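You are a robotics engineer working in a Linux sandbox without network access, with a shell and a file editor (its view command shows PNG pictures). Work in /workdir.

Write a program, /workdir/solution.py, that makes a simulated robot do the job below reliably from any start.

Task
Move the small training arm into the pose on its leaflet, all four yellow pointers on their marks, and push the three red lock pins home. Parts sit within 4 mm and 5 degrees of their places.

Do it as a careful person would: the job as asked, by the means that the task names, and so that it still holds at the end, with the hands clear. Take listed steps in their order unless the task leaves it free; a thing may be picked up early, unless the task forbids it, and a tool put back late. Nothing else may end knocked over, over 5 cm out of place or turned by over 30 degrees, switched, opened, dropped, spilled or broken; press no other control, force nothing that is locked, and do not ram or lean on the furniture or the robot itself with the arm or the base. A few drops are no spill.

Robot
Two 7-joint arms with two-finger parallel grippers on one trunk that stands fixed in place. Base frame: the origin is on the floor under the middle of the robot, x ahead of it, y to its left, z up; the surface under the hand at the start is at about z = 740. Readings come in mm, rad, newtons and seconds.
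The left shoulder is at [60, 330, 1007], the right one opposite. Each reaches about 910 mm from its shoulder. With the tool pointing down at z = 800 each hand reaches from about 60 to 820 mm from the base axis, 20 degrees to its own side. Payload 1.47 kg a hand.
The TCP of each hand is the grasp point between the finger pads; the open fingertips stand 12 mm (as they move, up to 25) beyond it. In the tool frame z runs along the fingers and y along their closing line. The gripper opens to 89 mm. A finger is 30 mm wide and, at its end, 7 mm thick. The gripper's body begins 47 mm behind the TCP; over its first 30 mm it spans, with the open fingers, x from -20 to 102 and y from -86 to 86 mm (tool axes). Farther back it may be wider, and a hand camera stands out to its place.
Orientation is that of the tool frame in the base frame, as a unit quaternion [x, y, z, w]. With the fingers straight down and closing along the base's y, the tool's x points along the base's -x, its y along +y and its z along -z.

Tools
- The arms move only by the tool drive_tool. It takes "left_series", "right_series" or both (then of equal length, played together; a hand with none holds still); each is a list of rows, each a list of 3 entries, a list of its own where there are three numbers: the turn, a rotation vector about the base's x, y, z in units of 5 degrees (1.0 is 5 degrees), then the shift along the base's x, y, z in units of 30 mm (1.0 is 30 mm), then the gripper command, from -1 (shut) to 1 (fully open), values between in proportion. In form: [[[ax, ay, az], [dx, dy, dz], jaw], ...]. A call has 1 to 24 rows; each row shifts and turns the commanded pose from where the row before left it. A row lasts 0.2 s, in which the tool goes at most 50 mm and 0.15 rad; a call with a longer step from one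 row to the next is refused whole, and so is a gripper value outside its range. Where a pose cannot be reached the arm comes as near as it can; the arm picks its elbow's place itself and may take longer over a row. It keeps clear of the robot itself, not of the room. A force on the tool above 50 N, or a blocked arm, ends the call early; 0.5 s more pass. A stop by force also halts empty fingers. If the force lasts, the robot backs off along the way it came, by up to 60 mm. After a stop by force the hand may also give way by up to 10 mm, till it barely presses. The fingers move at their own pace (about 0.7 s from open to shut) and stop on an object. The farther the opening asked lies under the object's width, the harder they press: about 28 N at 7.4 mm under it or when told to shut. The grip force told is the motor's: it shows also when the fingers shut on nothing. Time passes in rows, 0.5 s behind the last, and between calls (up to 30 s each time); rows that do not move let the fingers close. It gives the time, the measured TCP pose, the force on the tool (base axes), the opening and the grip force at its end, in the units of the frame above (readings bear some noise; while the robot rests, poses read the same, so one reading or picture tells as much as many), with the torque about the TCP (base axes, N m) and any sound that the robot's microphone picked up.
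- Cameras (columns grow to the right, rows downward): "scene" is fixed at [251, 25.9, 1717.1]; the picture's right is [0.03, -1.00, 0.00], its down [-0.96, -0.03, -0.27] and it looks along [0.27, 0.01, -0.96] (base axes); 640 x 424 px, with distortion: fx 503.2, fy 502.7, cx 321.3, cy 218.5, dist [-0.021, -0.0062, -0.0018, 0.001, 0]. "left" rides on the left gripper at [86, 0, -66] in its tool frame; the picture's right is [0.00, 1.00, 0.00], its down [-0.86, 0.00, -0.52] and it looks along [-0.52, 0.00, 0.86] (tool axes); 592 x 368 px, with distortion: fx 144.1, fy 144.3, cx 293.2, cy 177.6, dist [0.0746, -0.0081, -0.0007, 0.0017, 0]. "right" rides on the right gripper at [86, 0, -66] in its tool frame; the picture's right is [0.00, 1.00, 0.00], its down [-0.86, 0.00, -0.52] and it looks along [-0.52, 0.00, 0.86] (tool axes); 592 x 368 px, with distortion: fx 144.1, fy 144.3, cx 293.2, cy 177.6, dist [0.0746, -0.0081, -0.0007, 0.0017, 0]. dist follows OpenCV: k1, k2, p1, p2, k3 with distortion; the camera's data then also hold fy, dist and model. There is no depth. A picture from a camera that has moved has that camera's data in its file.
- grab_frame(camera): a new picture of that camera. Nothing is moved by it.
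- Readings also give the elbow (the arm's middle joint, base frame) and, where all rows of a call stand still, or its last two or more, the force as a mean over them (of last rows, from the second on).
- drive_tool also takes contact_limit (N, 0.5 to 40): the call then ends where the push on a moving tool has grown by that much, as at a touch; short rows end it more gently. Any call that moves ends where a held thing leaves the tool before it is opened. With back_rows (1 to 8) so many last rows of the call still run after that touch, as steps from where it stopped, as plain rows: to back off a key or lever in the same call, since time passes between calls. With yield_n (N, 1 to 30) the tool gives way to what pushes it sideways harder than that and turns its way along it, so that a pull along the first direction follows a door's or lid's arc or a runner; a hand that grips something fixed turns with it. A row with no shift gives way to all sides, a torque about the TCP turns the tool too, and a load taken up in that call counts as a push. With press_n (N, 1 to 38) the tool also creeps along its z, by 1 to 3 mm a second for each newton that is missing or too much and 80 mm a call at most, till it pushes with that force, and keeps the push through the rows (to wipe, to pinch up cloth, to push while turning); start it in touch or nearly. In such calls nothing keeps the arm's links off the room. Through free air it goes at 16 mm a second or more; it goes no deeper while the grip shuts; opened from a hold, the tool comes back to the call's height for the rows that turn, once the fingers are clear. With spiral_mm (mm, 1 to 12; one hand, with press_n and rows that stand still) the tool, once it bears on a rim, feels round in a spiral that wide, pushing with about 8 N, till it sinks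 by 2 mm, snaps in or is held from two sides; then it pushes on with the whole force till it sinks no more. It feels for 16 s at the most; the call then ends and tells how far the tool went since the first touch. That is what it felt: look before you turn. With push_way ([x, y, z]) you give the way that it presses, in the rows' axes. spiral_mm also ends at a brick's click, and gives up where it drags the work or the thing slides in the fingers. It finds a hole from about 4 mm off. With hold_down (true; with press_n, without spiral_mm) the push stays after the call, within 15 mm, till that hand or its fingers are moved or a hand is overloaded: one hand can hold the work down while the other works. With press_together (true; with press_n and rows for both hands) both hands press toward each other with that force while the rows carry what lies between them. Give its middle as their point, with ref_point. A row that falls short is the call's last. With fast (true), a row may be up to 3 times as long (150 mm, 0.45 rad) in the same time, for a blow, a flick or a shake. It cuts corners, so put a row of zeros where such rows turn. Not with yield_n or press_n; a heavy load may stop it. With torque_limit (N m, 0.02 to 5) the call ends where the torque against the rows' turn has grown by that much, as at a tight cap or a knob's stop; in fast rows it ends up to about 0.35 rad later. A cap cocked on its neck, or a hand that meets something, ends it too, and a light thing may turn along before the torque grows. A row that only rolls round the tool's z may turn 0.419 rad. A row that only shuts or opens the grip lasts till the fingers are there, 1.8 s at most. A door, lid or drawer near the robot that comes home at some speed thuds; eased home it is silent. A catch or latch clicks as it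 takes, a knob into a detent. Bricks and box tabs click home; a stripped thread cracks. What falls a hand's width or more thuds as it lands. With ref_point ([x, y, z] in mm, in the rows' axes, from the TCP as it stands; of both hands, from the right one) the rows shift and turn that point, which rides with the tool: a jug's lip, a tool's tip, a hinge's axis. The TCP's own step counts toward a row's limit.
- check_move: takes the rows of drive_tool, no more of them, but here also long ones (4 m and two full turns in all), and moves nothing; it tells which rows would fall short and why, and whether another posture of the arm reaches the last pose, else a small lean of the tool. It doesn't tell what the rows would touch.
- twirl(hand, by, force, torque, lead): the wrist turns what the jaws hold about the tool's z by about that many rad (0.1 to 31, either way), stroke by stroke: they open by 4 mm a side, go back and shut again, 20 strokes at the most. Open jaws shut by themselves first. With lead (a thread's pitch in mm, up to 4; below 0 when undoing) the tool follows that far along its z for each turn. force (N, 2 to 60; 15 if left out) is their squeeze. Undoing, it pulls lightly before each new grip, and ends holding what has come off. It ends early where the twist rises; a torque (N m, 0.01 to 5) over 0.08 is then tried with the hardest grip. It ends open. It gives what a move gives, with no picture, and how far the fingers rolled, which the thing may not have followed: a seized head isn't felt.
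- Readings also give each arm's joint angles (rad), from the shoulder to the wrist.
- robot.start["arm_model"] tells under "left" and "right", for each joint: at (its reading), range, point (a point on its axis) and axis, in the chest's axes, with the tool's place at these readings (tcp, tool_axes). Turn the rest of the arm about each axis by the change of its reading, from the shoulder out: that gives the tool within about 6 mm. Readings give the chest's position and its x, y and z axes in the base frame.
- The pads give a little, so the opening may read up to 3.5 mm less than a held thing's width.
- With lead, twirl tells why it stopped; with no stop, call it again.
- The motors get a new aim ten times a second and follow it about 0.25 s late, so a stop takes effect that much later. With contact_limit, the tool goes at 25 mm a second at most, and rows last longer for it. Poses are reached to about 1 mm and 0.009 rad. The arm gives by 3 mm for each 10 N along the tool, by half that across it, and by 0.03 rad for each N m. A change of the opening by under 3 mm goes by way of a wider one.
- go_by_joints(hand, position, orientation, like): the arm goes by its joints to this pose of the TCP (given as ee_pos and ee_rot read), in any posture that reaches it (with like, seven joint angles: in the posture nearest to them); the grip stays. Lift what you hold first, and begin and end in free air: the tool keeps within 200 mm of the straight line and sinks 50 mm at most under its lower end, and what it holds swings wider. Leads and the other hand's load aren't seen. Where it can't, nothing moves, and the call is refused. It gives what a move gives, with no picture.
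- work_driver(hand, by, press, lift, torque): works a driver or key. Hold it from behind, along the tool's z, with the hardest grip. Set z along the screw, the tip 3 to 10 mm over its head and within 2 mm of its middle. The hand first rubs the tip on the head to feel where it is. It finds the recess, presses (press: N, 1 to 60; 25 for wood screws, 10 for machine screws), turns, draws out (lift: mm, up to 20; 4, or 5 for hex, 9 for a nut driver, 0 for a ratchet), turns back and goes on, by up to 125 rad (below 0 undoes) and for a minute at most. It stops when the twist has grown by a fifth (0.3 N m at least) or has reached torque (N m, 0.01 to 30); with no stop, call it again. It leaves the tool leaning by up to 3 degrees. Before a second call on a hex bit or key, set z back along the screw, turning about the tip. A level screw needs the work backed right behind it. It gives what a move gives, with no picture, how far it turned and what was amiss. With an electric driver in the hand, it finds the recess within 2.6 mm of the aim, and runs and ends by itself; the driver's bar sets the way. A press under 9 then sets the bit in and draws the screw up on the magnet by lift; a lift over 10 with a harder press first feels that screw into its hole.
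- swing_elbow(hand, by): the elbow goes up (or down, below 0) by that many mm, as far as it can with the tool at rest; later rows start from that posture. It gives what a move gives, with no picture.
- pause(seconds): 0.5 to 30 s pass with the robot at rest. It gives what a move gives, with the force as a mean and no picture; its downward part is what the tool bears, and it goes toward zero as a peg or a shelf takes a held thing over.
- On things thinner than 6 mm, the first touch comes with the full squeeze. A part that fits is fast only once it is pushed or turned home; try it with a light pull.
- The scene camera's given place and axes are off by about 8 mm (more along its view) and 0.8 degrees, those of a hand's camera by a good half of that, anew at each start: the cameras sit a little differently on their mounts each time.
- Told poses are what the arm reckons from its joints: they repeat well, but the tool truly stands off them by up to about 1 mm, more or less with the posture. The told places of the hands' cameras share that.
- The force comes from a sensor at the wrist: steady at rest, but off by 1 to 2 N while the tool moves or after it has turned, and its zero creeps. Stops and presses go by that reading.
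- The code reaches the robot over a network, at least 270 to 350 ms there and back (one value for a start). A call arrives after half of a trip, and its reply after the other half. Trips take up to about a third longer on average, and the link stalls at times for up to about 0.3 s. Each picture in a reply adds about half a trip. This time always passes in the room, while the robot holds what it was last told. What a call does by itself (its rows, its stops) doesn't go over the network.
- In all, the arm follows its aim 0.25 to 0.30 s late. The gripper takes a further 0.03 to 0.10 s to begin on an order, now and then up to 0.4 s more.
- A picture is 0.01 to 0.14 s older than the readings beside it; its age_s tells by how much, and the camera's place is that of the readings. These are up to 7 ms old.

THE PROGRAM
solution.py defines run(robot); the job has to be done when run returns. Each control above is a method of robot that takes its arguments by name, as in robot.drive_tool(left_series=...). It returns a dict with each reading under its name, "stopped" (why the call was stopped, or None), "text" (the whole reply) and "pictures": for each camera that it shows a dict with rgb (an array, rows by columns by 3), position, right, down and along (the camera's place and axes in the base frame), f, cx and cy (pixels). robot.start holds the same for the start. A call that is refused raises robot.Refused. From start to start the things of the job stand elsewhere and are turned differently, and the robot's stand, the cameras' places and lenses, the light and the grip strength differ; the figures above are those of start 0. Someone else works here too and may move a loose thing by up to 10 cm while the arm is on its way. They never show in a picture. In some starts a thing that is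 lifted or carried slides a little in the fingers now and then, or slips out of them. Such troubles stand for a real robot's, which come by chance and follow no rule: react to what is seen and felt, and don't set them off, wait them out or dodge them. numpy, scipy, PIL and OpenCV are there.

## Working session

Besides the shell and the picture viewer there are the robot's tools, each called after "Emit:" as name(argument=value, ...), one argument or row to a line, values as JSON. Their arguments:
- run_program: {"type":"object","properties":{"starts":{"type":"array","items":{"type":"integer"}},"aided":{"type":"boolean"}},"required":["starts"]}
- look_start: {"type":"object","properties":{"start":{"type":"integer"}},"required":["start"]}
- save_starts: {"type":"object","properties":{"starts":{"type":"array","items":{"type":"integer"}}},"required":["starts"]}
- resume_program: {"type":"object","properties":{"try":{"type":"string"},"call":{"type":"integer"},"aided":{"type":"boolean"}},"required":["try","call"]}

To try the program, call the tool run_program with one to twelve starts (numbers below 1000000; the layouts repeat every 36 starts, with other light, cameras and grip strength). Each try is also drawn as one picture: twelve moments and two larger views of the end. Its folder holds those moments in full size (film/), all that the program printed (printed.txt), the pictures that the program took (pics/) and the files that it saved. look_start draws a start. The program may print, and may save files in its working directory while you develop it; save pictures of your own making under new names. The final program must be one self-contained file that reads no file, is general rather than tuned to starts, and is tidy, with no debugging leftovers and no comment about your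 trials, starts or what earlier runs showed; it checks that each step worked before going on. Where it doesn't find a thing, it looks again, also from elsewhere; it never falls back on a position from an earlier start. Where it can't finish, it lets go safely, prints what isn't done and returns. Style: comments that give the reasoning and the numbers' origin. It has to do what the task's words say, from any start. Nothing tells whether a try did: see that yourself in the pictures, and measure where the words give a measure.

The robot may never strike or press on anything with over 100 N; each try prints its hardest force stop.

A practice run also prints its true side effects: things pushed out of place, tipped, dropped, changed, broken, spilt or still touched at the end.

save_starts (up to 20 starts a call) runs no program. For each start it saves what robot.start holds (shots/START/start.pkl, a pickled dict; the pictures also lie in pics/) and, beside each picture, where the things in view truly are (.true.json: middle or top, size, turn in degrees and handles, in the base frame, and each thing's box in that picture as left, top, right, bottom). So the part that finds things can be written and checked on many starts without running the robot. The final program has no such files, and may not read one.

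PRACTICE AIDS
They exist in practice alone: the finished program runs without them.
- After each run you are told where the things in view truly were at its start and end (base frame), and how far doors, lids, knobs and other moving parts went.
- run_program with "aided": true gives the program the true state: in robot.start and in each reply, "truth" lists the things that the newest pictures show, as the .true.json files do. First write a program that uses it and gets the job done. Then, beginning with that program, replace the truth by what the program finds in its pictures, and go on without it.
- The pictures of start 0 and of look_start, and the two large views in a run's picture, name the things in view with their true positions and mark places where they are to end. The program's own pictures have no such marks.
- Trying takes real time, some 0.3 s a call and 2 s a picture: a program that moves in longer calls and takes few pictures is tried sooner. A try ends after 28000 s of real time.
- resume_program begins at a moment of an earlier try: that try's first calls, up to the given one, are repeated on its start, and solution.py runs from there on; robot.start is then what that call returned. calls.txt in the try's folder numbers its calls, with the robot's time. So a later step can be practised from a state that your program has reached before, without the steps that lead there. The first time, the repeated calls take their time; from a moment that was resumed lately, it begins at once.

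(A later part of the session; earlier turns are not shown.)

```bash
cd /workdir; mkdir -p dev; cat > dev/kin.py <<'E'
import numpy as np
from scipy.spatial.transform import Rotation as Rot
def unit(v):
    v=np.asarray(v,float); return v/np.linalg.norm(v)
def rot(axis,a):
    x,y,z=axis; K=np.array([[0,-z,y],[z,0,-x],[-y,x,0]])
    return np.eye(3)+np.sin(a)*K+(1-np.cos(a))*K@K
class Kin:
    def __init__(s,start,side):
        m=start['arm_model'][side]
        s.q0=np.array(m['at']); s.lim=np.array(m['range'])
        C=np.array(start['chest axes']).T; c=np.array(start['chest position'])
        s.pt=np.array(m['point'])@C.T+c; s.ax=np.array([unit(a) for a in m['axis']])@C.T
        s.tcp=C@np.array(m['tcp'])+c; s.R=Rot.from_matrix(C@np.array(m['tool_axes']).T).as_matrix()
    def fk(s,q):
        R=np.eye(3);t=np.zeros(3);P=[];A=[]
        for i in range(7):
            P.append(R@s.pt[i]+t);A.append(R@s.ax[i])
            Ri=rot(s.ax[i],q[i]-s.q0[i])
            t=t+R@(s.pt[i]-Ri@s.pt[i]);R=R@Ri
        return R@s.tcp+t,R@s.R,np.array(P),np.array(A)
    def ik(s,p,R,q,it=60):
        q=np.array(q,float)
        for k in range(it):
            p0,R0,P,A=s.fk(q)
            e=np.r_[(p-p0)/300,Rot.from_matrix(R@R0.T).as_rotvec()]
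            if np.linalg.norm(e)<1e-3: return q
            J=np.vstack([np.cross(A,p0-P).T/300,A.T])
            dq=J.T@np.linalg.solve(J@J.T+1e-3*np.eye(6),e)
            dq*=min(1,0.4/np.abs(dq).max())
            q=np.clip(q+dq,s.lim[:,0]+.05,s.lim[:,1]-.05)
        return None
def frame(z,x):
    z=unit(z);x=unit(np.asarray(x,float)-z*np.dot(z,x));return np.array([x,np.cross(z,x),z]).T
E
python3 -c "
import sys;sys.path.insert(0,'dev')
from kin import *
import pickle
np.set_printoptions(precision=3,suppress=True)
d=pickle.load(open('shots/0/start.pkl','rb'));e=pickle.load(open('shots/7/start.pkl','rb'))
for side in ['left','right']:
  k=Kin(d,side)
  print(k.fk(np.zeros(7)))
  print(k.fk(e[side+'_joint angles'])[:2],e[side+'_ee_pos'])
import cv2
cv2.imwrite('pics/h0.png',cv2.resize(cv2.imread('shots/0/pics/000_right.png'),None,fx=3,fy=3,interpolation=cv2.INTER_CUBIC))
a=[cv2.imread(f'shots/{i}/pics/000_scene.png') for i in (6,18,22,23)]
cv2.imwrite('pics/m1.png',cv2.resize(np.vstack([np.hstack(a[:2]),np.hstack(a[2:])]),None,fx=1.5,fy=1.5,interpolation=cv2.INTER_CUBIC))
"
```

```text
(array([ -41.252,  330.12 , 1889.25 ]), array([[-1.   ,  0.001,  0.   ],
       [-0.001, -1.   , -0.   ],
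       [ 0.   , -0.   ,  1.   ]]), array([[  59.768,  330.224, 1007.   ],
       [  59.768,  330.224, 1007.   ],
       [  59.797,  330.166, 1300.027],
       [ 112.326,  330.241, 1299.943],
       [  34.779,  330.212, 1642.404],
       [  34.779,  330.212, 1642.404],
       [ -41.208,  330.136, 1739.45 ]]), array([[ 0.   ,  0.   , -1.   ],
       [-0.   ,  1.   ,  0.   ],
       [-0.   ,  0.   , -1.   ],
       [-0.   ,  1.   ,  0.   ],
       [-0.   ,  0.   , -1.   ],
       [-0.001,  1.   ,  0.   ],
       [-0.   ,  0.   , -1.   ]]))
(array([ 516.229,   17.075, 1039.249]), array([[-1.   , -0.001,  0.001],
       [-0.001,  1.   ,  0.   ],
       [-0.001,  0.   , -1.   ]])) [516.4, 16.4, 1039.0]
(array([ -41.027, -329.794, 1889.357]), array([[-1.   ,  0.001,  0.   ],
       [-0.001, -1.   ,  0.   ],
       [ 0.   ,  0.   ,  1.   ]]), array([[  60.032, -329.776, 1007.   ],
       [  60.032, -329.776, 1007.   ],
       [  60.082, -329.766, 1300.001],
       [ 112.546, -329.79 , 1299.993],
       [  35.012, -329.784, 1642.549],
       [  35.012, -329.784, 1642.549],
       [ -40.974, -329.823, 1739.557]]), array([[ 0.   ,  0.   ,  1.   ],
       [-0.   ,  1.   ,  0.   ],
       [ 0.   ,  0.   ,  1.   ],
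       [-0.   ,  1.   , -0.   ],
       [ 0.   ,  0.   ,  1.   ],
       [-0.001,  1.   , -0.   ],
       [ 0.   ,  0.   ,  1.   ]]))
(array([ 396.945, -339.999, 1072.708]), array([[-1., -0., -0.],
       [-0.,  1., -0.],
       [ 0., -0., -1.]])) [396.8, -339.9, 1072.8]
```

View /workdir/pics/h0.png

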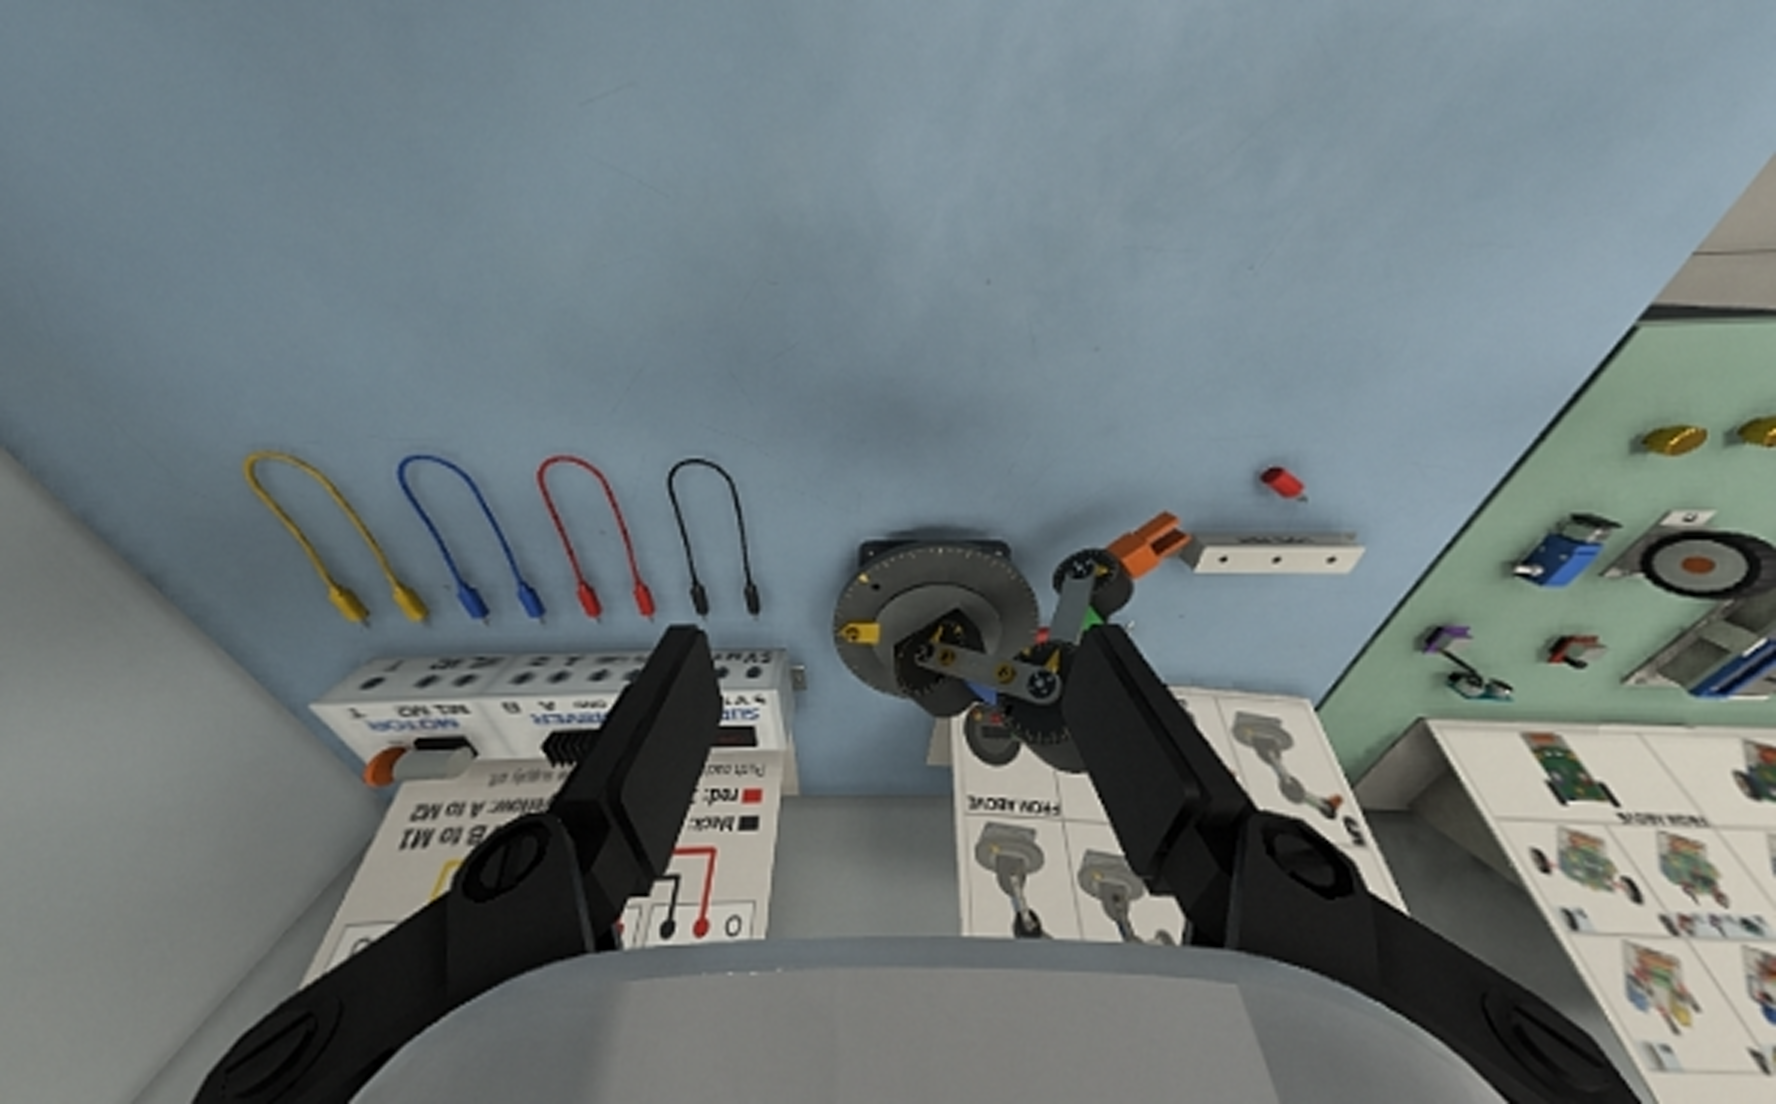

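View /workdir/pics/m1.png

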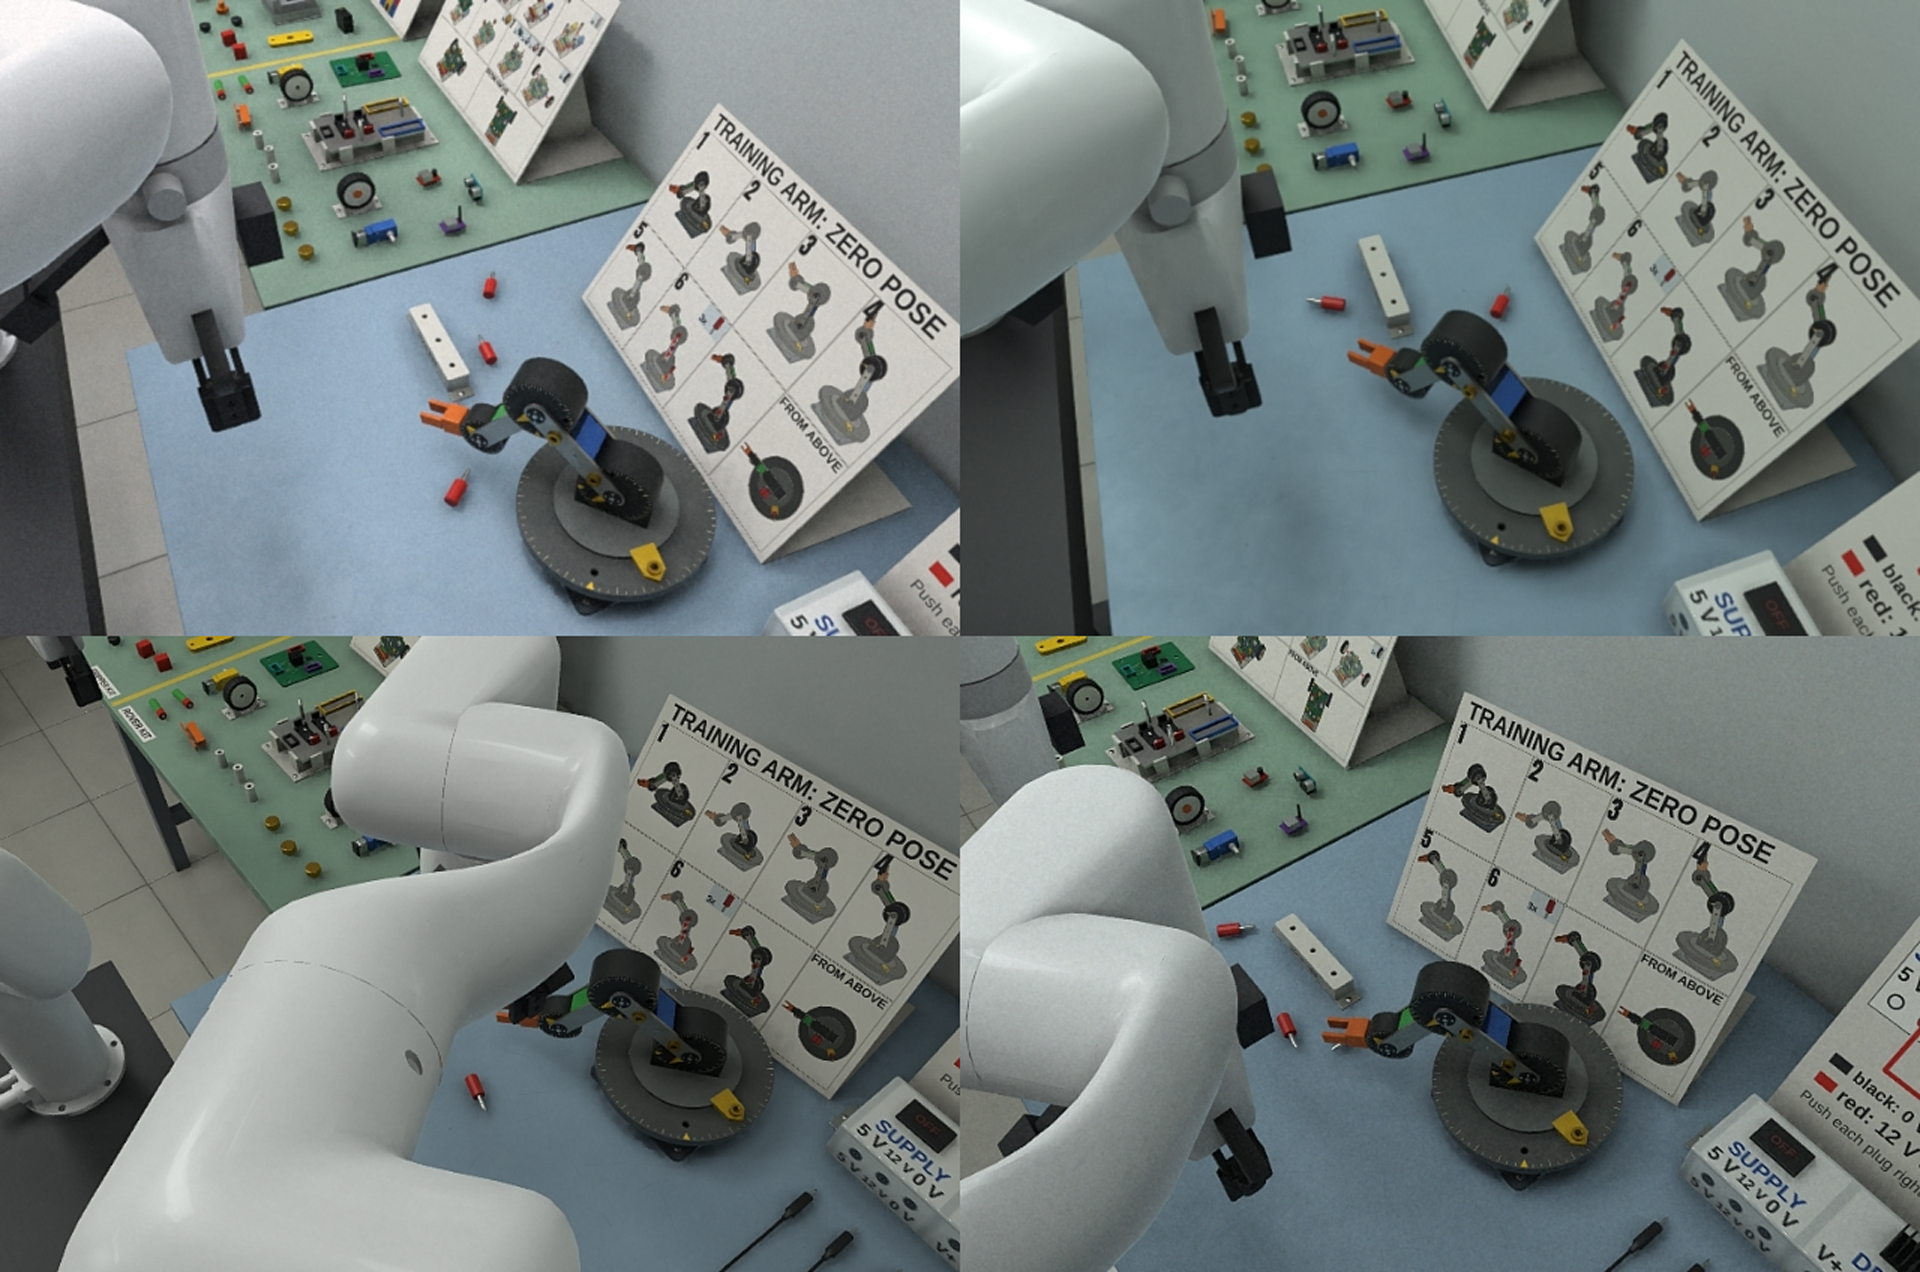

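```bash
cd /workdir; cat > dev/xlib.py <<'E'
import pickle
np.set_printoptions(precision=2,suppress=True,linewidth=200)
class X:
    def __init__(s,robot):
        s.r=robot; s.last=robot.start; s.log=[]
        s.kin={h:Kin(robot.start,h) for h in ('left','right')} if 'arm_model' in robot.start else None
        s.jaw={'left':1.,'right':1.}
    def pose(s,h): return np.array(s.last[h+'_ee_pos']),Rot.from_quat(s.last[h+'_ee_rot']).as_matrix()
    def q(s,h): return np.array(s.last[h+'_joint angles'])
    def path(s,h,poses,jaw=None,quiet=False,**kw):
        if jaw is not None: s.jaw[h]=jaw
        p,R=s.pose(h);rows=[]
        for p1,R1 in poses:
            rows.append([list(np.degrees(Rot.from_matrix(R1@R.T).as_rotvec())/5),list((p1-p)/30),s.jaw[h]]);p,R=p1,R1
        for i in range(0,len(rows),24):
            s.last=s.r.drive_tool(**{h+'_series':rows[i:i+24]},**kw)
            if s.last['stopped']: break
        p0,R0=s.pose(h)
        if not quiet: print(h,'t',s.last['time_s'],'at',p0,'err',p0-p,np.degrees(Rot.from_matrix(R0@R.T).as_rotvec()),'F',s.last[h+'_ft_force'],'T',s.last[h+'_wrist_torque'],'w',s.last[h+'_gripper_width'],s.last[h+'_finger_force'],s.last['stopped'])
        return s.last
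    def line(s,h,p,R=None,step=35,turn=.12,**kw):
        p0,R0=s.pose(h);p=np.array(p,float)
        if R is None:R=R0
        v=Rot.from_matrix(R@R0.T).as_rotvec()
        n=int(max(1,np.ceil(np.linalg.norm(p-p0)/step),np.ceil(np.linalg.norm(v)/turn)))
        return s.path(h,[(p0+(p-p0)*k/n,Rot.from_rotvec(v*k/n).as_matrix()@R0) for k in range(1,n+1)],**kw)
    def grip(s,h,w):
        s.jaw[h]=float(np.clip(w/89*2-1,-1,1))
        s.last=s.r.drive_tool(**{h+'_series':[[[0,0,0],[0,0,0],s.jaw[h]]]})
        print('grip',h,s.last[h+'_gripper_width'],s.last[h+'_finger_force'],s.last[h+'_ft_force'],s.last[h+'_ee_pos'],s.last['stopped'])
    def jump(s,h,p,R):
        p=np.array(p,float);sg=1 if h=='right' else -1
        w=p-247*R[:,2]-s.kin[h].pt[0]
        q=s.kin[h].ik(p,R,[sg*np.arctan2(w[1],w[0]),0.3,0,2.0,0,.8,0])
        s.last=s.r.go_by_joints(hand=h,position=list(p),orientation=list(Rot.from_matrix(R).as_quat()),**({} if q is None else {'like':list(q)}))
        print('jump',h,q,s.q(h),s.pose(h)[0]-p,s.last['stopped'],s.last['time_s'])
    def snap(s,c):
        r=s.r.grab_frame(camera=c);s.log.append((c,r));return r
    def save(s): pickle.dump(s.log,open('log.pkl','wb'))
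def dirv(az,el):
    az,el=np.radians([az,el]);return np.array([np.cos(az)*np.cos(el),np.sin(az)*np.cos(el),-np.sin(el)])
def view(target,az,el,dist,off=20):
    "camera ray to the target has azimuth az, dip el; tool z dips by el-31+off; camera on top"
    R=frame(dirv(az,el-31+off),dirv(az,el-31+off-90))
    c=np.array(target,float)-dist*dirv(az,el)
    return c-R@np.array([86,0,-66]),R
E
cat > dev/e1.py <<'E'
def run(robot):
    x=X(robot);h='right'
    r=x.snap('scene');print(r.keys());print(r['text'])
    x.jump(h,*view([590,-140,870],30,45,230))
    print(x.last['text'])
    x.snap(h);x.snap('scene')
    for a in [([590,-140,880],40,25,170),([603,-180,840],40,30,135),([555,-115,905],40,20,120),([520,-64,840],40,30,125),
              ([520,-64,840],10,40,150),([555,-115,905],5,25,150),([590,-170,840],5,35,160),([603,-180,840],40,30,170),([603,-180,840],70,35,150),([580,-150,895],70,25,170),
              ([580,-230,795],40,70,150),([570,-225,795],20,85,125),([560,-200,850],10,80,250)]:
        p,R=view(*a);r=x.line(h,p,R);x.snap(h);print(x.q(h))
    print(r['text'],r['pictures'].keys())
    x.line(h,[400,-300,1050])
    h='left'
    x.jump(h,*view([800,60,860],-10,45,330));x.snap(h)
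    for a in [([800,90,830],0,35,140),([800,-10,830],-5,35,140),([830,-10,930],-5,35,150),([830,100,930],0,35,150)]:
        p,R=view(*a);r=x.line(h,p,R,contact_limit=8);x.snap(h);print(x.q(h))
    x.snap('scene')
    x.save()
E
cat dev/kin.py dev/xlib.py dev/e1.py > solution.py
python3 -c "
from solution import *
d=pickle.load(open('shots/0/start.pkl','rb'));k=Kin(d,'right');q=[0,.3,0,2,0,.8,0]
for a in [([590,-140,870],30,45,230),([590,-140,880],40,25,170),([603,-180,840],40,30,135),([555,-115,905],40,20,120),([520,-64,840],40,30,125),
              ([520,-64,840],10,40,150),([555,-115,905],5,25,150),([590,-170,840],5,35,160),([603,-180,840],40,30,170),([603,-180,840],70,35,150),([580,-150,895],70,25,170),
              ([580,-230,795],40,70,150),([570,-225,795],20,85,125),([560,-200,850],10,80,250)]:
    p,R=view(*a);q1=k.ik(p,R,q)
    if q1 is None: print('none',p);continue
    q=q1;P=k.fk(q)[2];print(p,p+12*R[:,2],q,P[3],P[5],P[6])
"
```

```text
[ 454.89 -218.    924.43] [ 463.51 -213.03  917.72] [ 1.38 -0.7  -1.11  3.02  0.44 -0.57 -0.97] [  73.46 -506.85 1245.88] [ 225.39 -278.16 1026.84] [ 347.18 -280.16 1008.22]
[ 505.09 -211.25  852.43] [ 514.01 -203.76  849.53] [ 1.75 -1.36 -2.08  2.8  -0.47 -0.71 -1.29] [ 158.54 -608.15 1044.43] [ 270.81 -312.67  891.31] [ 393.74 -304.7   888.61]
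[ 539.8  -233.04  804.7 ] [ 548.49 -225.74  800.79] [ 1.8  -1.38 -2.13  2.64 -0.45 -0.6  -1.28] [ 170.1  -604.74 1036.62] [ 308.79 -331.74  864.59] [ 431.27 -324.08  853.42]
[ 508.25 -154.23  850.78] [ 517.33 -146.61  848.9 ] [ 1.99 -1.51 -2.11  2.73 -0.49 -0.91 -1.36] [ 220.4  -580.33  997.15] [ 271.85 -255.62  873.58] [ 394.91 -249.35  874.15]
[ 463.43 -111.47  799.7 ] [ 472.12 -104.18  795.79] [ 2.25 -1.52 -2.14  2.76 -0.27 -1.16 -1.43] [ 278.16 -531.85  993.44] [ 233.66 -206.06  869.99] [ 354.92 -202.54  848.41]
none [422.63 -81.17 829.2 ]
none [ 462.64 -123.08  868.98]
none [ 484.65 -179.22  826.36]
[ 516.58 -252.52  822.2 ] [ 525.27 -245.23  818.29] [ 1.66 -1.32 -2.1   2.74 -0.48 -0.54 -1.28] [ 129.92 -615.37 1053.31] [ 285.56 -351.48  881.57] [ 408.07 -343.59  870.91]
[ 569.63 -271.67  820.63] [ 573.38 -261.37  815.75] [ 1.61 -1.53 -1.87  2.23 -0.55  0.51 -1.34] [ 121.83 -620.92 1004.  ] [ 420.57 -464.81  905.32] [ 522.84 -400.29  881.56]
[ 542.09 -254.15  867.43] [ 546.07 -243.21  864.53] [ 1.49 -1.64 -1.82  2.36 -0.51  0.5  -1.38] [  86.13 -624.43  973.92] [ 388.8  -456.83  913.44] [ 492.33 -390.73  903.61]
[ 510.27 -288.51  835.09] [ 515.   -284.54  824.8 ] [ 1.61 -0.47 -1.75  2.63 -0.41  0.08 -0.53] [ 117.45 -467.92 1264.32] [ 345.16 -377.15 1012.79] [ 451.13 -338.16  963.47]
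[ 499.17 -250.78  832.38] [ 502.28 -249.65  820.84] [ 1.92 -0.12 -1.78  2.56 -0.18  0.29 -0.07] [ 123.74 -355.35 1296.63] [ 364.95 -294.37 1048.73] [ 460.28 -264.96  976.39]
[ 461.47 -217.37 1003.77] [ 465.71 -216.63  992.56] [ 1.05 -0.59 -0.67  2.47 -0.58  0.86  0.55] [  23.66 -457.53 1273.38] [ 321.56 -282.28 1210.91] [ 408.54 -226.72 1143.59]
```

```bash
cd /workdir; cat > dev/e1.py <<'E'
def run(robot):
    x=X(robot);h='right'
    r=x.snap('scene');print(r.keys());print(r['text'])
    x.jump(h,*view([590,-140,870],35,55,230,30))
    print(x.last['text'])
    x.snap(h);x.snap('scene')
    for a in [([590,-140,880],45,35,170,30),([603,-180,840],50,38,135,25),([555,-115,905],50,28,125,30),([555,-115,905],50,28,105,30),([520,-64,840],50,35,125,30),([520,-64,840],50,35,100,30),
              ([520,-64,840],25,45,130,35),([555,-115,905],20,40,130,35),([590,-170,840],15,45,140,35),([603,-180,840],40,40,170,30),([603,-180,840],75,35,150,25),([580,-150,895],75,25,170,30),
              ([580,-230,795],40,70,150),([570,-225,795],20,85,125),([560,-200,850],10,80,250)]:
        p,R=view(*a);r=x.line(h,p,R);x.snap(h);print(x.q(h))
    print(r['text'],r['pictures'].keys())
    x.line(h,[400,-300,1050])
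    h='left'
    x.jump(h,*view([800,60,860],-10,50,330));x.snap(h)
    for a in [([800,90,830],-5,45,140),([800,-10,830],-15,45,140),([830,-10,930],-15,45,150),([830,100,930],-5,45,150)]:
        p,R=view(*a);r=x.line(h,p,R,contact_limit=8);x.snap(h);print(x.q(h))
    x.snap('scene')
    print(robot.check_move(left_series=[[[0,0,0],[20,0,0],1]]))
    x.save()
E
cat dev/kin.py dev/xlib.py dev/e1.py > solution.py
```

```text
(no output)
```

Emit:
run_program(
  starts=[0],
  aided=true,
)

```text
start 0: the program ran to its end; ended at 72 s after 47 calls; force stops 0; side effects: none; picture: runs/004_start0/film.png
truly, at the start (base frame, mm): lock pin middle [672.0, 47.0, 748.0], turned 81.0 degrees; lock pin middle [492.0, 135.0, 748.0], turned -33.0 degrees; lock pin middle [667.0, -32.0, 748.0], turned 7.0 degrees; green forearm middle [567.0, -96.0, 903.0], turned to -96.0 degrees (shut -105.0, open 20.0); blue upper arm middle [598.0, -132.0, 871.0], turned to 43.0 degrees (shut 30.0, open 120.0); orange claw middle [526.0, -47.0, 829.0], turned to 45.0 degrees (shut -80.0, open 80.0); training arm turntable middle [625.0, -166.0, 819.0], turned to 40.0 degrees (shut -60.0, open 60.0); brass thumb nut middle [455.0, 385.0, 748.0], turned 90.0 degrees; black lead middle [525.0, -380.0, 743.0]; blue gear motor middle [555.0, 385.0, 751.0], turned -90.0 degrees; brass thumb nut middle [449.0, 445.0, 748.0], turned 90.0 degrees; black plug middle [622.0, -353.0, 746.0], turned -90.0 degrees; rover wheel middle [556.0, 465.0, 771.0], turned -180.0 degrees; radio module middle [665.0, 360.0, 760.0], turned -88.0 degrees; brass thumb nut middle [455.0, 505.0, 748.0], turned 90.0 degrees; black plug middle [622.0, -407.0, 746.0], turned -90.0 degrees
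truly, at the end (base frame, mm): lock pin middle [672.0, 47.0, 748.0], turned 81.0 degrees; lock pin middle [492.0, 135.0, 748.0], turned -33.0 degrees; lock pin middle [667.0, -32.0, 748.0], turned 7.0 degrees; leaflet middle [840.0, 64.0, 873.0], turned -95.0 degrees; green forearm middle [567.0, -96.0, 903.0], turned to -96.0 degrees (shut -105.0, open 20.0); orange claw middle [526.0, -47.0, 829.0], turned to 45.0 degrees (shut -80.0, open 80.0); blue upper arm middle [598.0, -132.0, 871.0], turned to 43.0 degrees (shut 30.0, open 120.0); training arm turntable middle [625.0, -166.0, 819.0], turned to 40.0 degrees (shut -60.0, open 60.0); radio module middle [665.0, 360.0, 760.0], turned -88.0 degrees; black lead middle [525.0, -380.0, 743.0]; range sensor middle [724.0, 420.0, 754.0], turned -92.0 degrees; blue gear motor middle [555.0, 385.0, 751.0], turned -90.0 degrees; black plug middle [622.0, -353.0, 746.0], turned -90.0 degrees; red lead middle [525.0, -490.0, 743.0]; black plug middle [622.0, -407.0, 746.0], turned -90.0 degrees; red plug middle [622.0, -463.0, 746.0], turned -90.0 degrees
truly, parts that move: green forearm turns from -105 (shut) to 20 (open) degrees: -96 at the start, -96 to -96 on the way, -96 at the end; blue upper arm turns from 30 (shut) to 120 (open) degrees: 43 at the start, 43 to 43 on the way, 43 at the end; orange claw turns from -80 (shut) to 80 (open) degrees: 45 at the start, 45 to 45 on the way, 45 at the end; training arm turntable turns from -60 (shut) to 60 (open) degrees: 40 at the start, 40 to 40 on the way, 40 at the end
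ck pin', 'centre': [672.0, 47.0, 748.0], 'size': [16.0, 16.0, 48.0], 'yaw': 81.0, 'tilt': 90, 'foot_top_z': [740.0, 756.0]}, {'name': 'lock pin', 'centre': [492.0, 135.0, 748.0], 'size': [16.0, 16.0, 48.0], 'yaw': -33.0, 'tilt': 90, 'foot_top_z': [740.0, 756.0]}, {'name': 'lock pin', 'centre': [667.0, -32.0, 748.0], 'size': [16.0, 16.0, 48.0], 'yaw': 7.0, 'tilt': 90, 'foot_top_z': [740.0, 756.0]}, {'name': 'leaflet', 'centre': [840.0, 64.0, 873.0], 'size': [420.0, 193.0, 265.0], 'yaw': -95.0, 'tilt': 0, 'foot_top_z': [740.0, 1005.0]}, {'name': 'green forearm', 'centre': [567.0, -96.0, 903.0], 'moves': 'turns', 'axis': [0.77, 0.64, 0.0], 'pivot': [571.0, -100.0, 910.0], 'now': -96.0, 'shut_open': [-105.0, 20.0]}, {'name': 'orange claw', 'centre': [526.0, -47.0, 829.0], 'moves': 'turns', 'axis': [0.77, 0.64, 0.0], 'pivot': [532.0, -54.0, 831.0], 'now': 45.0, 'shut_open': [-80.0, 80.0]}, {'name': 'blue upper arm', 'centre': [598.0, -132.0, 871.0], 'moves': 'turns', 'axis': [0.77, 0.64, 0.0], 'pivot': [625.0, -165.0, 832.0], 'now': 43.0, 'shut_open': [30.0, 120.0]}, {'name': 'training arm turntable', 'centre': [625.0, -166.0, 819.0], 'moves': 'turns', 'axis': [0.0, 0.0, 1.0], 'pivot': [625.0, -165.0, 790.0], 'now': 40.0, 'shut_open': [-60.0, 60.0]}, {'name': 'radio module', 'centre': [665.0, 360.0, 760.0], 'size': [22.0, 34.0, 40.0], 'yaw': -88.0, 'tilt': 0, 'foot_top_z': [740.0, 780.0]}, {'name': 'black lead', 'centre': [525.0, -380.0, 743.0], 'corners': [[476.0, -359.0, 742.0], [476.0, -401.0, 742.0], [595.0, -407.0, 746.0], [595.0, -353.0, 746.0]], 'top_z': 746.0}, {'name': 'range sensor', 'centre': [724.0, 420.0, 754.0], 'size': [44.0, 14.0, 29.0], 'yaw': -92.0, 'tilt': 0, 'foot_top_z': [740.0, 769.0]}, {'name': 'blue gear motor', 'centre': [555.0, 385.0, 751.0], 'size':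 [19.0, 64.0, 22.0], 'yaw': -90.0, 'tilt': 0, 'foot_top_z': [740.0, 762.0]}, {'name': 'black plug', 'centre': [622.0, -353.0, 746.0], 'size': [12.0, 12.0, 54.0], 'yaw': -90.0, 'tilt': 90, 'foot_top_z': [740.0, 752.0]}, {'name': 'red lead', 'centre': [525.0, -490.0, 743.0], 'corners': [[473.0, -472.0, 742.0], [473.0, -508.0, 742.0], [595.0, -517.0, 746.0], [595.0, -463.0, 746.0]], 'top_z': 746.0}, {'name': 'black plug', 'centre': [622.0, -407.0, 746.0], 'size': [12.0, 12.0, 54.0], 'yaw': -90.0, 'tilt': 90, 'foot_top_z': [740.0, 752.0]}, {'name': 'red plug', 'centre': [622.0, -463.0, 746.0], 'size': [12.0, 12.0, 54.0], 'yaw': -90.0, 'tilt': 90, 'foot_top_z': [740.0, 752.0]}], 'pictures': {}}
```

```bash
cd /workdir; cut -c1-700 runs/004_start0/printed.txt; ls runs/004_start0 runs/004_start0/pics | head -40
```

```text
dict_keys(['stopped', 'text', 'taken', 'truth', 'pictures'])
taken
jump right [ 0.28 -0.5  -0.07  2.77  0.63  0.35 -0.94] [ 0.29 -0.5  -0.08  2.77  0.62  0.34 -0.94] [ 0.18 -0.18  0.44] None 3.1
time_s: 3.1
left_ee_pos: [410.8, 213.4, 1028.4]
left_ee_rot: [0.0, 1.0, 0.0, 0.001]
left_ft_force: [-0.2, 0.0, 0.0]
left_wrist_torque: [-0.01, -0.03, 0.0]
left_gripper_width: 88.7
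left_finger_force: 0.0
left_joint angles: [0.66, -0.389, -0.288, 2.231, -0.112, 1.285, -2.717]
left_elbow: [17.8, 381.1, 1297.1]
right_ee_pos: [456.9, -233.5, 954.9]
right_ee_rot: [0.907, 0.286, 0.296, -0.093]
right_ft_force: [-1.6, -1.7, -2.9]
right_wrist_torque: [0.33, -0.38, 0.04]
right_gripper_width: 88.7
right_finger_force: 0.1
right_joint angles: [0.291, -0.504, -0.082, 2.775, 0.62, 0.34, -0.939]
right_elbow: [-31.1, -362.0, 1289.1]
chest position: [-0.1, 0.2, 1007.0]
chest axes: [[1.0, 0.0, 0.0], [0.0, 1.0, 0.0], [0.0, 0.0, 1.0]]
right t 6.0 at [ 495.9 -233.7  869.4] err [-0.32  0.08  0.1 ] [-0.06 -0.04 -0.04] F [-3.2, -0.7, -2.5] T [0.25, -0.46, -0.21] w 88.7 0.1 None
[ 1.3  -0.21 -1.25  2.62  1.91  0.47 -2.57]
right t 8.0 at [ 541.4 -253.7  814.3] err [ 0.1  -0.17 -0.91] [0.02 0.18 0.11] F [-2.5, -0.5, -2.7] T [0.28, -0.39, -0.2] w 88.7 0.0 None
[ 0.98  0.54 -1.12  2.47  2.    1.23 -2.48]
right t 10.1 at [ 496.4 -183.9  857.1] err [-0.36  0.51  0.01] [-0.04 -0.05 -0.1 ] F [-2.6, 0.4, -2.5] T [0.22, -0.37, -0.29] w 88.7 0.0 None
[ 1.35  0.11 -1.27  2.64  2.09  0.89 -2.62]
right t 11.7 at [ 507.9 -171.6  847.7] err [-0.21 -0.72 -0.  ] [-0.17 -0.   -0.13] F [-2.8, 0.1, -1.9] T [0.18, -0.34, -0.28] w 88.7 0.0 None
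[ 1.34  0.27 -1.23  2.61  2.16  1.   -2.57]
right t 13.7 at [ 458.9 -137.7  804. ] err [ 0.46 -0.34  0.51] [ 0.09 -0.03  0.01] F [-2.6, -0.4, -2.0] T [0.21, -0.36, -0.21] w 88.7 0.0 None
[ 1.46  0.28 -1.15  2.68  2.33  0.87 -2.62]
right t 15.3 at [ 472.  -121.2  789.4] err [0.4  0.47 0.25] [0.18 0.01 0.06] F [-2.6, -0.2, -2.2] T [0.22, -0.38, -0.22] w 88.7 0.1 None
[ 1.41  0.42 -1.05  2.62  2.39  0.94 -2.57]
right t 17.7 at [ 416.5 -112.   825.2] err [-0.61 -0.02 -0.49] [0.16 0.12 0.24] F [-2.4, -2.2, -2.2] T [0.33, -0.43, 0.1] w 88.7 0.0 None
[ 2.14  0.23 -1.46  2.53  2.92  0.11 -2.59]
right t 19.8 at [ 450.1 -154.   881.6] err [ 0.2  -0.75  0.75] [-0.22  0.07 -0.07] F [-2.1, -1.6, -2.6] T [0.25, -0.47, 0.08] w 88.7 0.1 None
[ 2.53  0.33 -1.93  2.57  2.59  0.09 -2.21]
right t 21.9 at [ 472.8 -199.9  832.6] err [-0.71  1.31 -0.16] [-0.08 -0.23  0.05] F [-2.4, -2.0, -2.4] T [0.26, -0.48, 0.15] w 88.7 0.1 None
[ 1.87  0.27 -1.42  2.52  2.63  0.14 -2.3 ]
right t 24.3 at [ 501.4 -266.1  840.5] err [ 0.33 -0.57 -0.4 ] [ 0.12 -0.01 -0.04] F [-2.4, -1.0, -2.2] T [0.23, -0.39, -0.08] w 88.7 0.0 None
[ 1.95 -0.02 -1.95  2.6   1.95  0.55 -2.5 ]
right t 26.9 at [ 575.5 -283.5  818.6] err [ 0.15 -0.3  -0.22] [-0.11  0.3  -0.21] F [-2.3, 1.2, -2.3] T [0.19, -0.24, -0.32] w 88.7 0.0 None
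[ 2.13 -0.69 -2.31  2.1   0.86  0.8  -2.31]
right t 28.7 at [ 546.1 -274.1  861.9] err [-0.58  0.27  0.46] [-0.23  0.01 -0.04] F [-3.0, 1.4, -1.9] T [0.16, -0.23, -0.42] w 88.7 0.0 None
[ 1.98 -0.57 -2.21  2.21  0.96  0.9  -2.36]
right t 31.7 at [ 510.3 -288.5  835. ] err [ 0.03  0.01 -0.09] [-0.04 -0.14  0.15] F [-1.5, -1.5, -2.4] T [0.3, -0.32, 0.03] w 88.7 0.0 None
[ 2.1  -0.07 -2.01  2.54  1.13  0.27 -1.7 ]
right t 33.9 at [ 498.7 -251.2  832.2] err [-0.47 -0.42 -0.18] [ 0.04 -0.22 -0.11] F [-0.7, -3.0, -3.1] T [0.45, -0.19, 0.11] w 88.7 0.1 None
[ 2.32 -0.04 -2.15  2.57  0.07  0.28 -0.25]
right t 36.5 at [ 461.1 -217.8 1003.7] err [-0.37 -0.43 -0.07] [-0.11  0.04  0.02] F [-1.3, -2.8, -2.5] T [0.39, -0.28, 0.14] w 88.7 0.0 None
[ 2.58  0.64 -2.4   2.47  0.57  0.85 -0.33]
time_s: 36.5
left_ee_pos: [410.7, 213.2, 1028.5]
left_ee_rot: [0.0, 1.0, 0.0, 0.001]
left_ft_force: [-0.3, 0.0, 0.2]
left_wrist_torque: [0.01, -0.03, 0.0]
left_gripper_width: 88.7
left_finger_force: 0.0
left_joint angles: [0.66, -0.387, -0.288, 2.231, -0.112, 1.285, -2.717]
left_elbow: [17.8, 381.1, 1297.1]
right_ee_pos: [461.1, -217.8, 1003.7]
right_ee_rot: [0.979, 0.086, 0.181, -0.015]
right_ft_force: [-1.3, -2.8, -2.5]
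right_wrist_torque: [0.39, -0.28, 0.14]
right_gripper_width: 88.7
right_finger_force: 0.0
right_joint angles: [2.583, 0.637, -2.395, 2.47, 0.571, 0.855, -0.328]
right_elbow: [-43.0, -224.2, 1264.9]
right joints allow a turn about the tool's z of: [3.84, -2.967]
chest position: [-0.2, 0.2, 1007.0]
chest axes: [[1.0, 0.0, 0.0001], [0.0, 1.0, 0.0], [-0.0001, 0.0, 1.0]] dict_keys([])
right t 38.7 at [ 401.  -299.9 1049.9] err [ 1.   0.1 -0.1] [ 0.12 -0.1   0.02] F [-0.9, -2.7, -3.0] T [0.39, -0.25, 0.14] w 88.7 0.1 None
jump left [ 0.32 -0.01  0.02  2.24 -1.34  0.13  1.45] [ 0.31 -0.01  0.04  2.24 -1.35  0.14  1.45] [-0.52 -0.93  0.58] None 44.4
left t 54.6 at [708.4  98.6 820.6] err [ 0.42  0.55 -0.19] [-0.01  0.41 -0.08] F [0.1, 0.0, 0.0] T [-0.01, 0.02, -0.02] w 88.7 0.0 None
[ 0.23  0.66  0.13  1.74 -2.31  0.33  2.42]
left t 59.4 at [711.2  13.7 820.7] err [ 0.42 -0.21 -0.09] [ 0.27 -0.37  0.45] F [0.0, 0.1, -0.2] T [-0.01, -0.03, 0.0] w 88.7 0.0 None
[ 0.28  0.77  0.19  1.58 -2.32  0.28  2.31]
left t 65.2 at [733.7  16.9 927.6] err [-0.25  1.16 -0.26] [-0.21  0.21 -0.22] F [0.1, -0.2, -0.2] T [0.02, -0.01, 0.02] w 88.7 0.0 None
[ 0.37  0.63 -0.02  1.55 -1.74  0.07  1.81]
left t 70.3 at [731.4 107.9 928.4] err [ 0.46 -0.77  0.54] [-0.13 -0.1  -0.13] F [0.0, -0.1, 0.4] T [0.0, 0.04, -0.01] w 88.7 0.1 None
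[ 0.3   0.51 -0.04  1.7  -1.89  0.14  2.01]
{'stopped': None, 'text': 'left hand would fall short: row 1 (row 1: the arm is stretched; short by 406.0 mm and 0.0 rad; no clear posture reaches the last pose from here)', 'left hand would fall short': 'row 1 (row 1: the arm is stretched; short by 406.0 mm and 0.0 rad; no clear posture reaches the last pose from here)', 'truth': [{'name': 'lock pin', 'centre': [672.0, 47.0, 748.0], 'size': [16.0, 16.0, 48.0], 'yaw': 81.0, 'tilt': 90, 'foot_top_z': [740.0, 756.0]}, {'name': 'lock pin', 'centre': [492.0, 135.0, 748.0], 'size': [16.0, 16.0, 48.0], 'yaw': -33.0, 'tilt': 90, 'foot_top_z': [740.0, 756.0]}, {'name': 'lock pin', 'centre': [667.0, -32.0, 748.0], 'size': [16.0, 16.0, 48.0], 'yaw': 7
runs/004_start0:
calls.txt
film
film.png
log.pkl
pics
printed.txt
solution.py

runs/004_start0/pics:
000_left.json
000_left.png
000_right.json
000_right.png
000_scene.json
000_scene.png
001_scene.json
001_scene.png
003_right.json
003_right.png
004_scene.json
004_scene.png
006_right.json
006_right.png
008_right.json
008_right.png
011_right.json
011_right.png
013_right.json
013_right.png
015_right.json
015_right.png
018_right.json
018_right.png
020_right.json
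020_right.png
022_right.json
022_right.png
025_right.json
025_right.png
```

View /workdir/runs/004_start0/film.png

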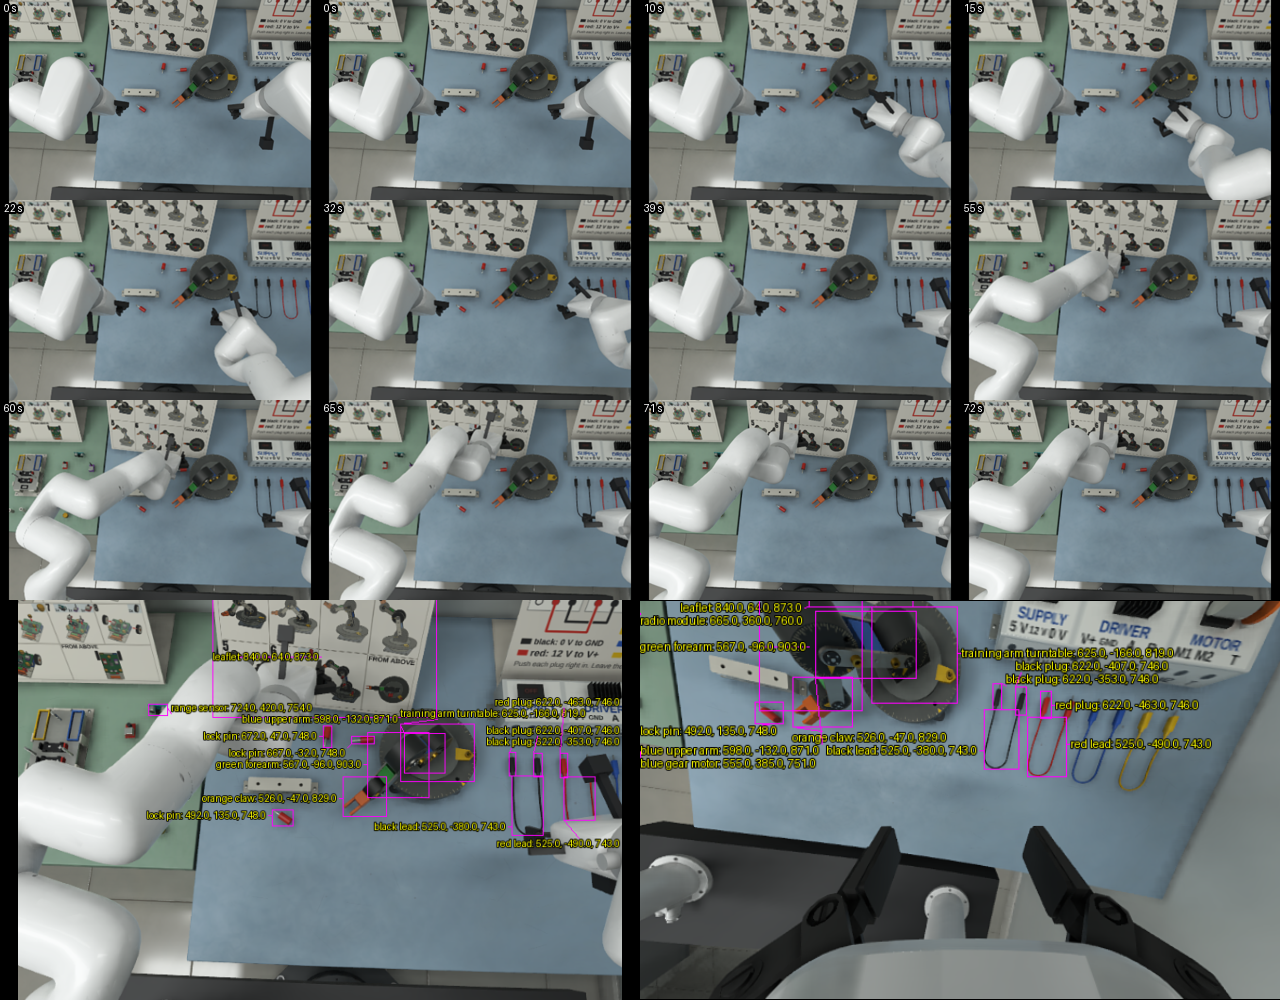

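```bash
cd /workdir; cat > dev/mont.py <<'E'
import sys,cv2,numpy as np
def mont(files,out,cols=3,crop=None,s=2):
    ims=[]
    for f in files:
        im=cv2.imread(f) if isinstance(f,str) else f
        if crop: im=im[crop[1]:crop[3],crop[0]:crop[2]]
        im=cv2.resize(im,None,fx=s,fy=s,interpolation=cv2.INTER_CUBIC)
        if isinstance(f,str): cv2.putText(im,f.split('/')[-1],(3,14),0,.5,(0,255,255),1)
        ims.append(im)
    while len(ims)%cols: ims.append(np.zeros_like(ims[0]))
    cv2.imwrite(out,np.vstack([np.hstack(ims[i:i+cols]) for i in range(0,len(ims),cols)]))
E
python3 -c "
import sys,glob;sys.path.insert(0,'dev')
from mont import *
f=sorted(glob.glob('runs/004_start0/pics/*right.png'))[1:]
mont(f,'pics/a.png',4,(150,20,440,260),1.6)
f=sorted(glob.glob('runs/004_start0/pics/*left.png'))[2:]
mont(f,'pics/b.png',2,(100,0,490,260),2)
"
```

```text
(no output)
```

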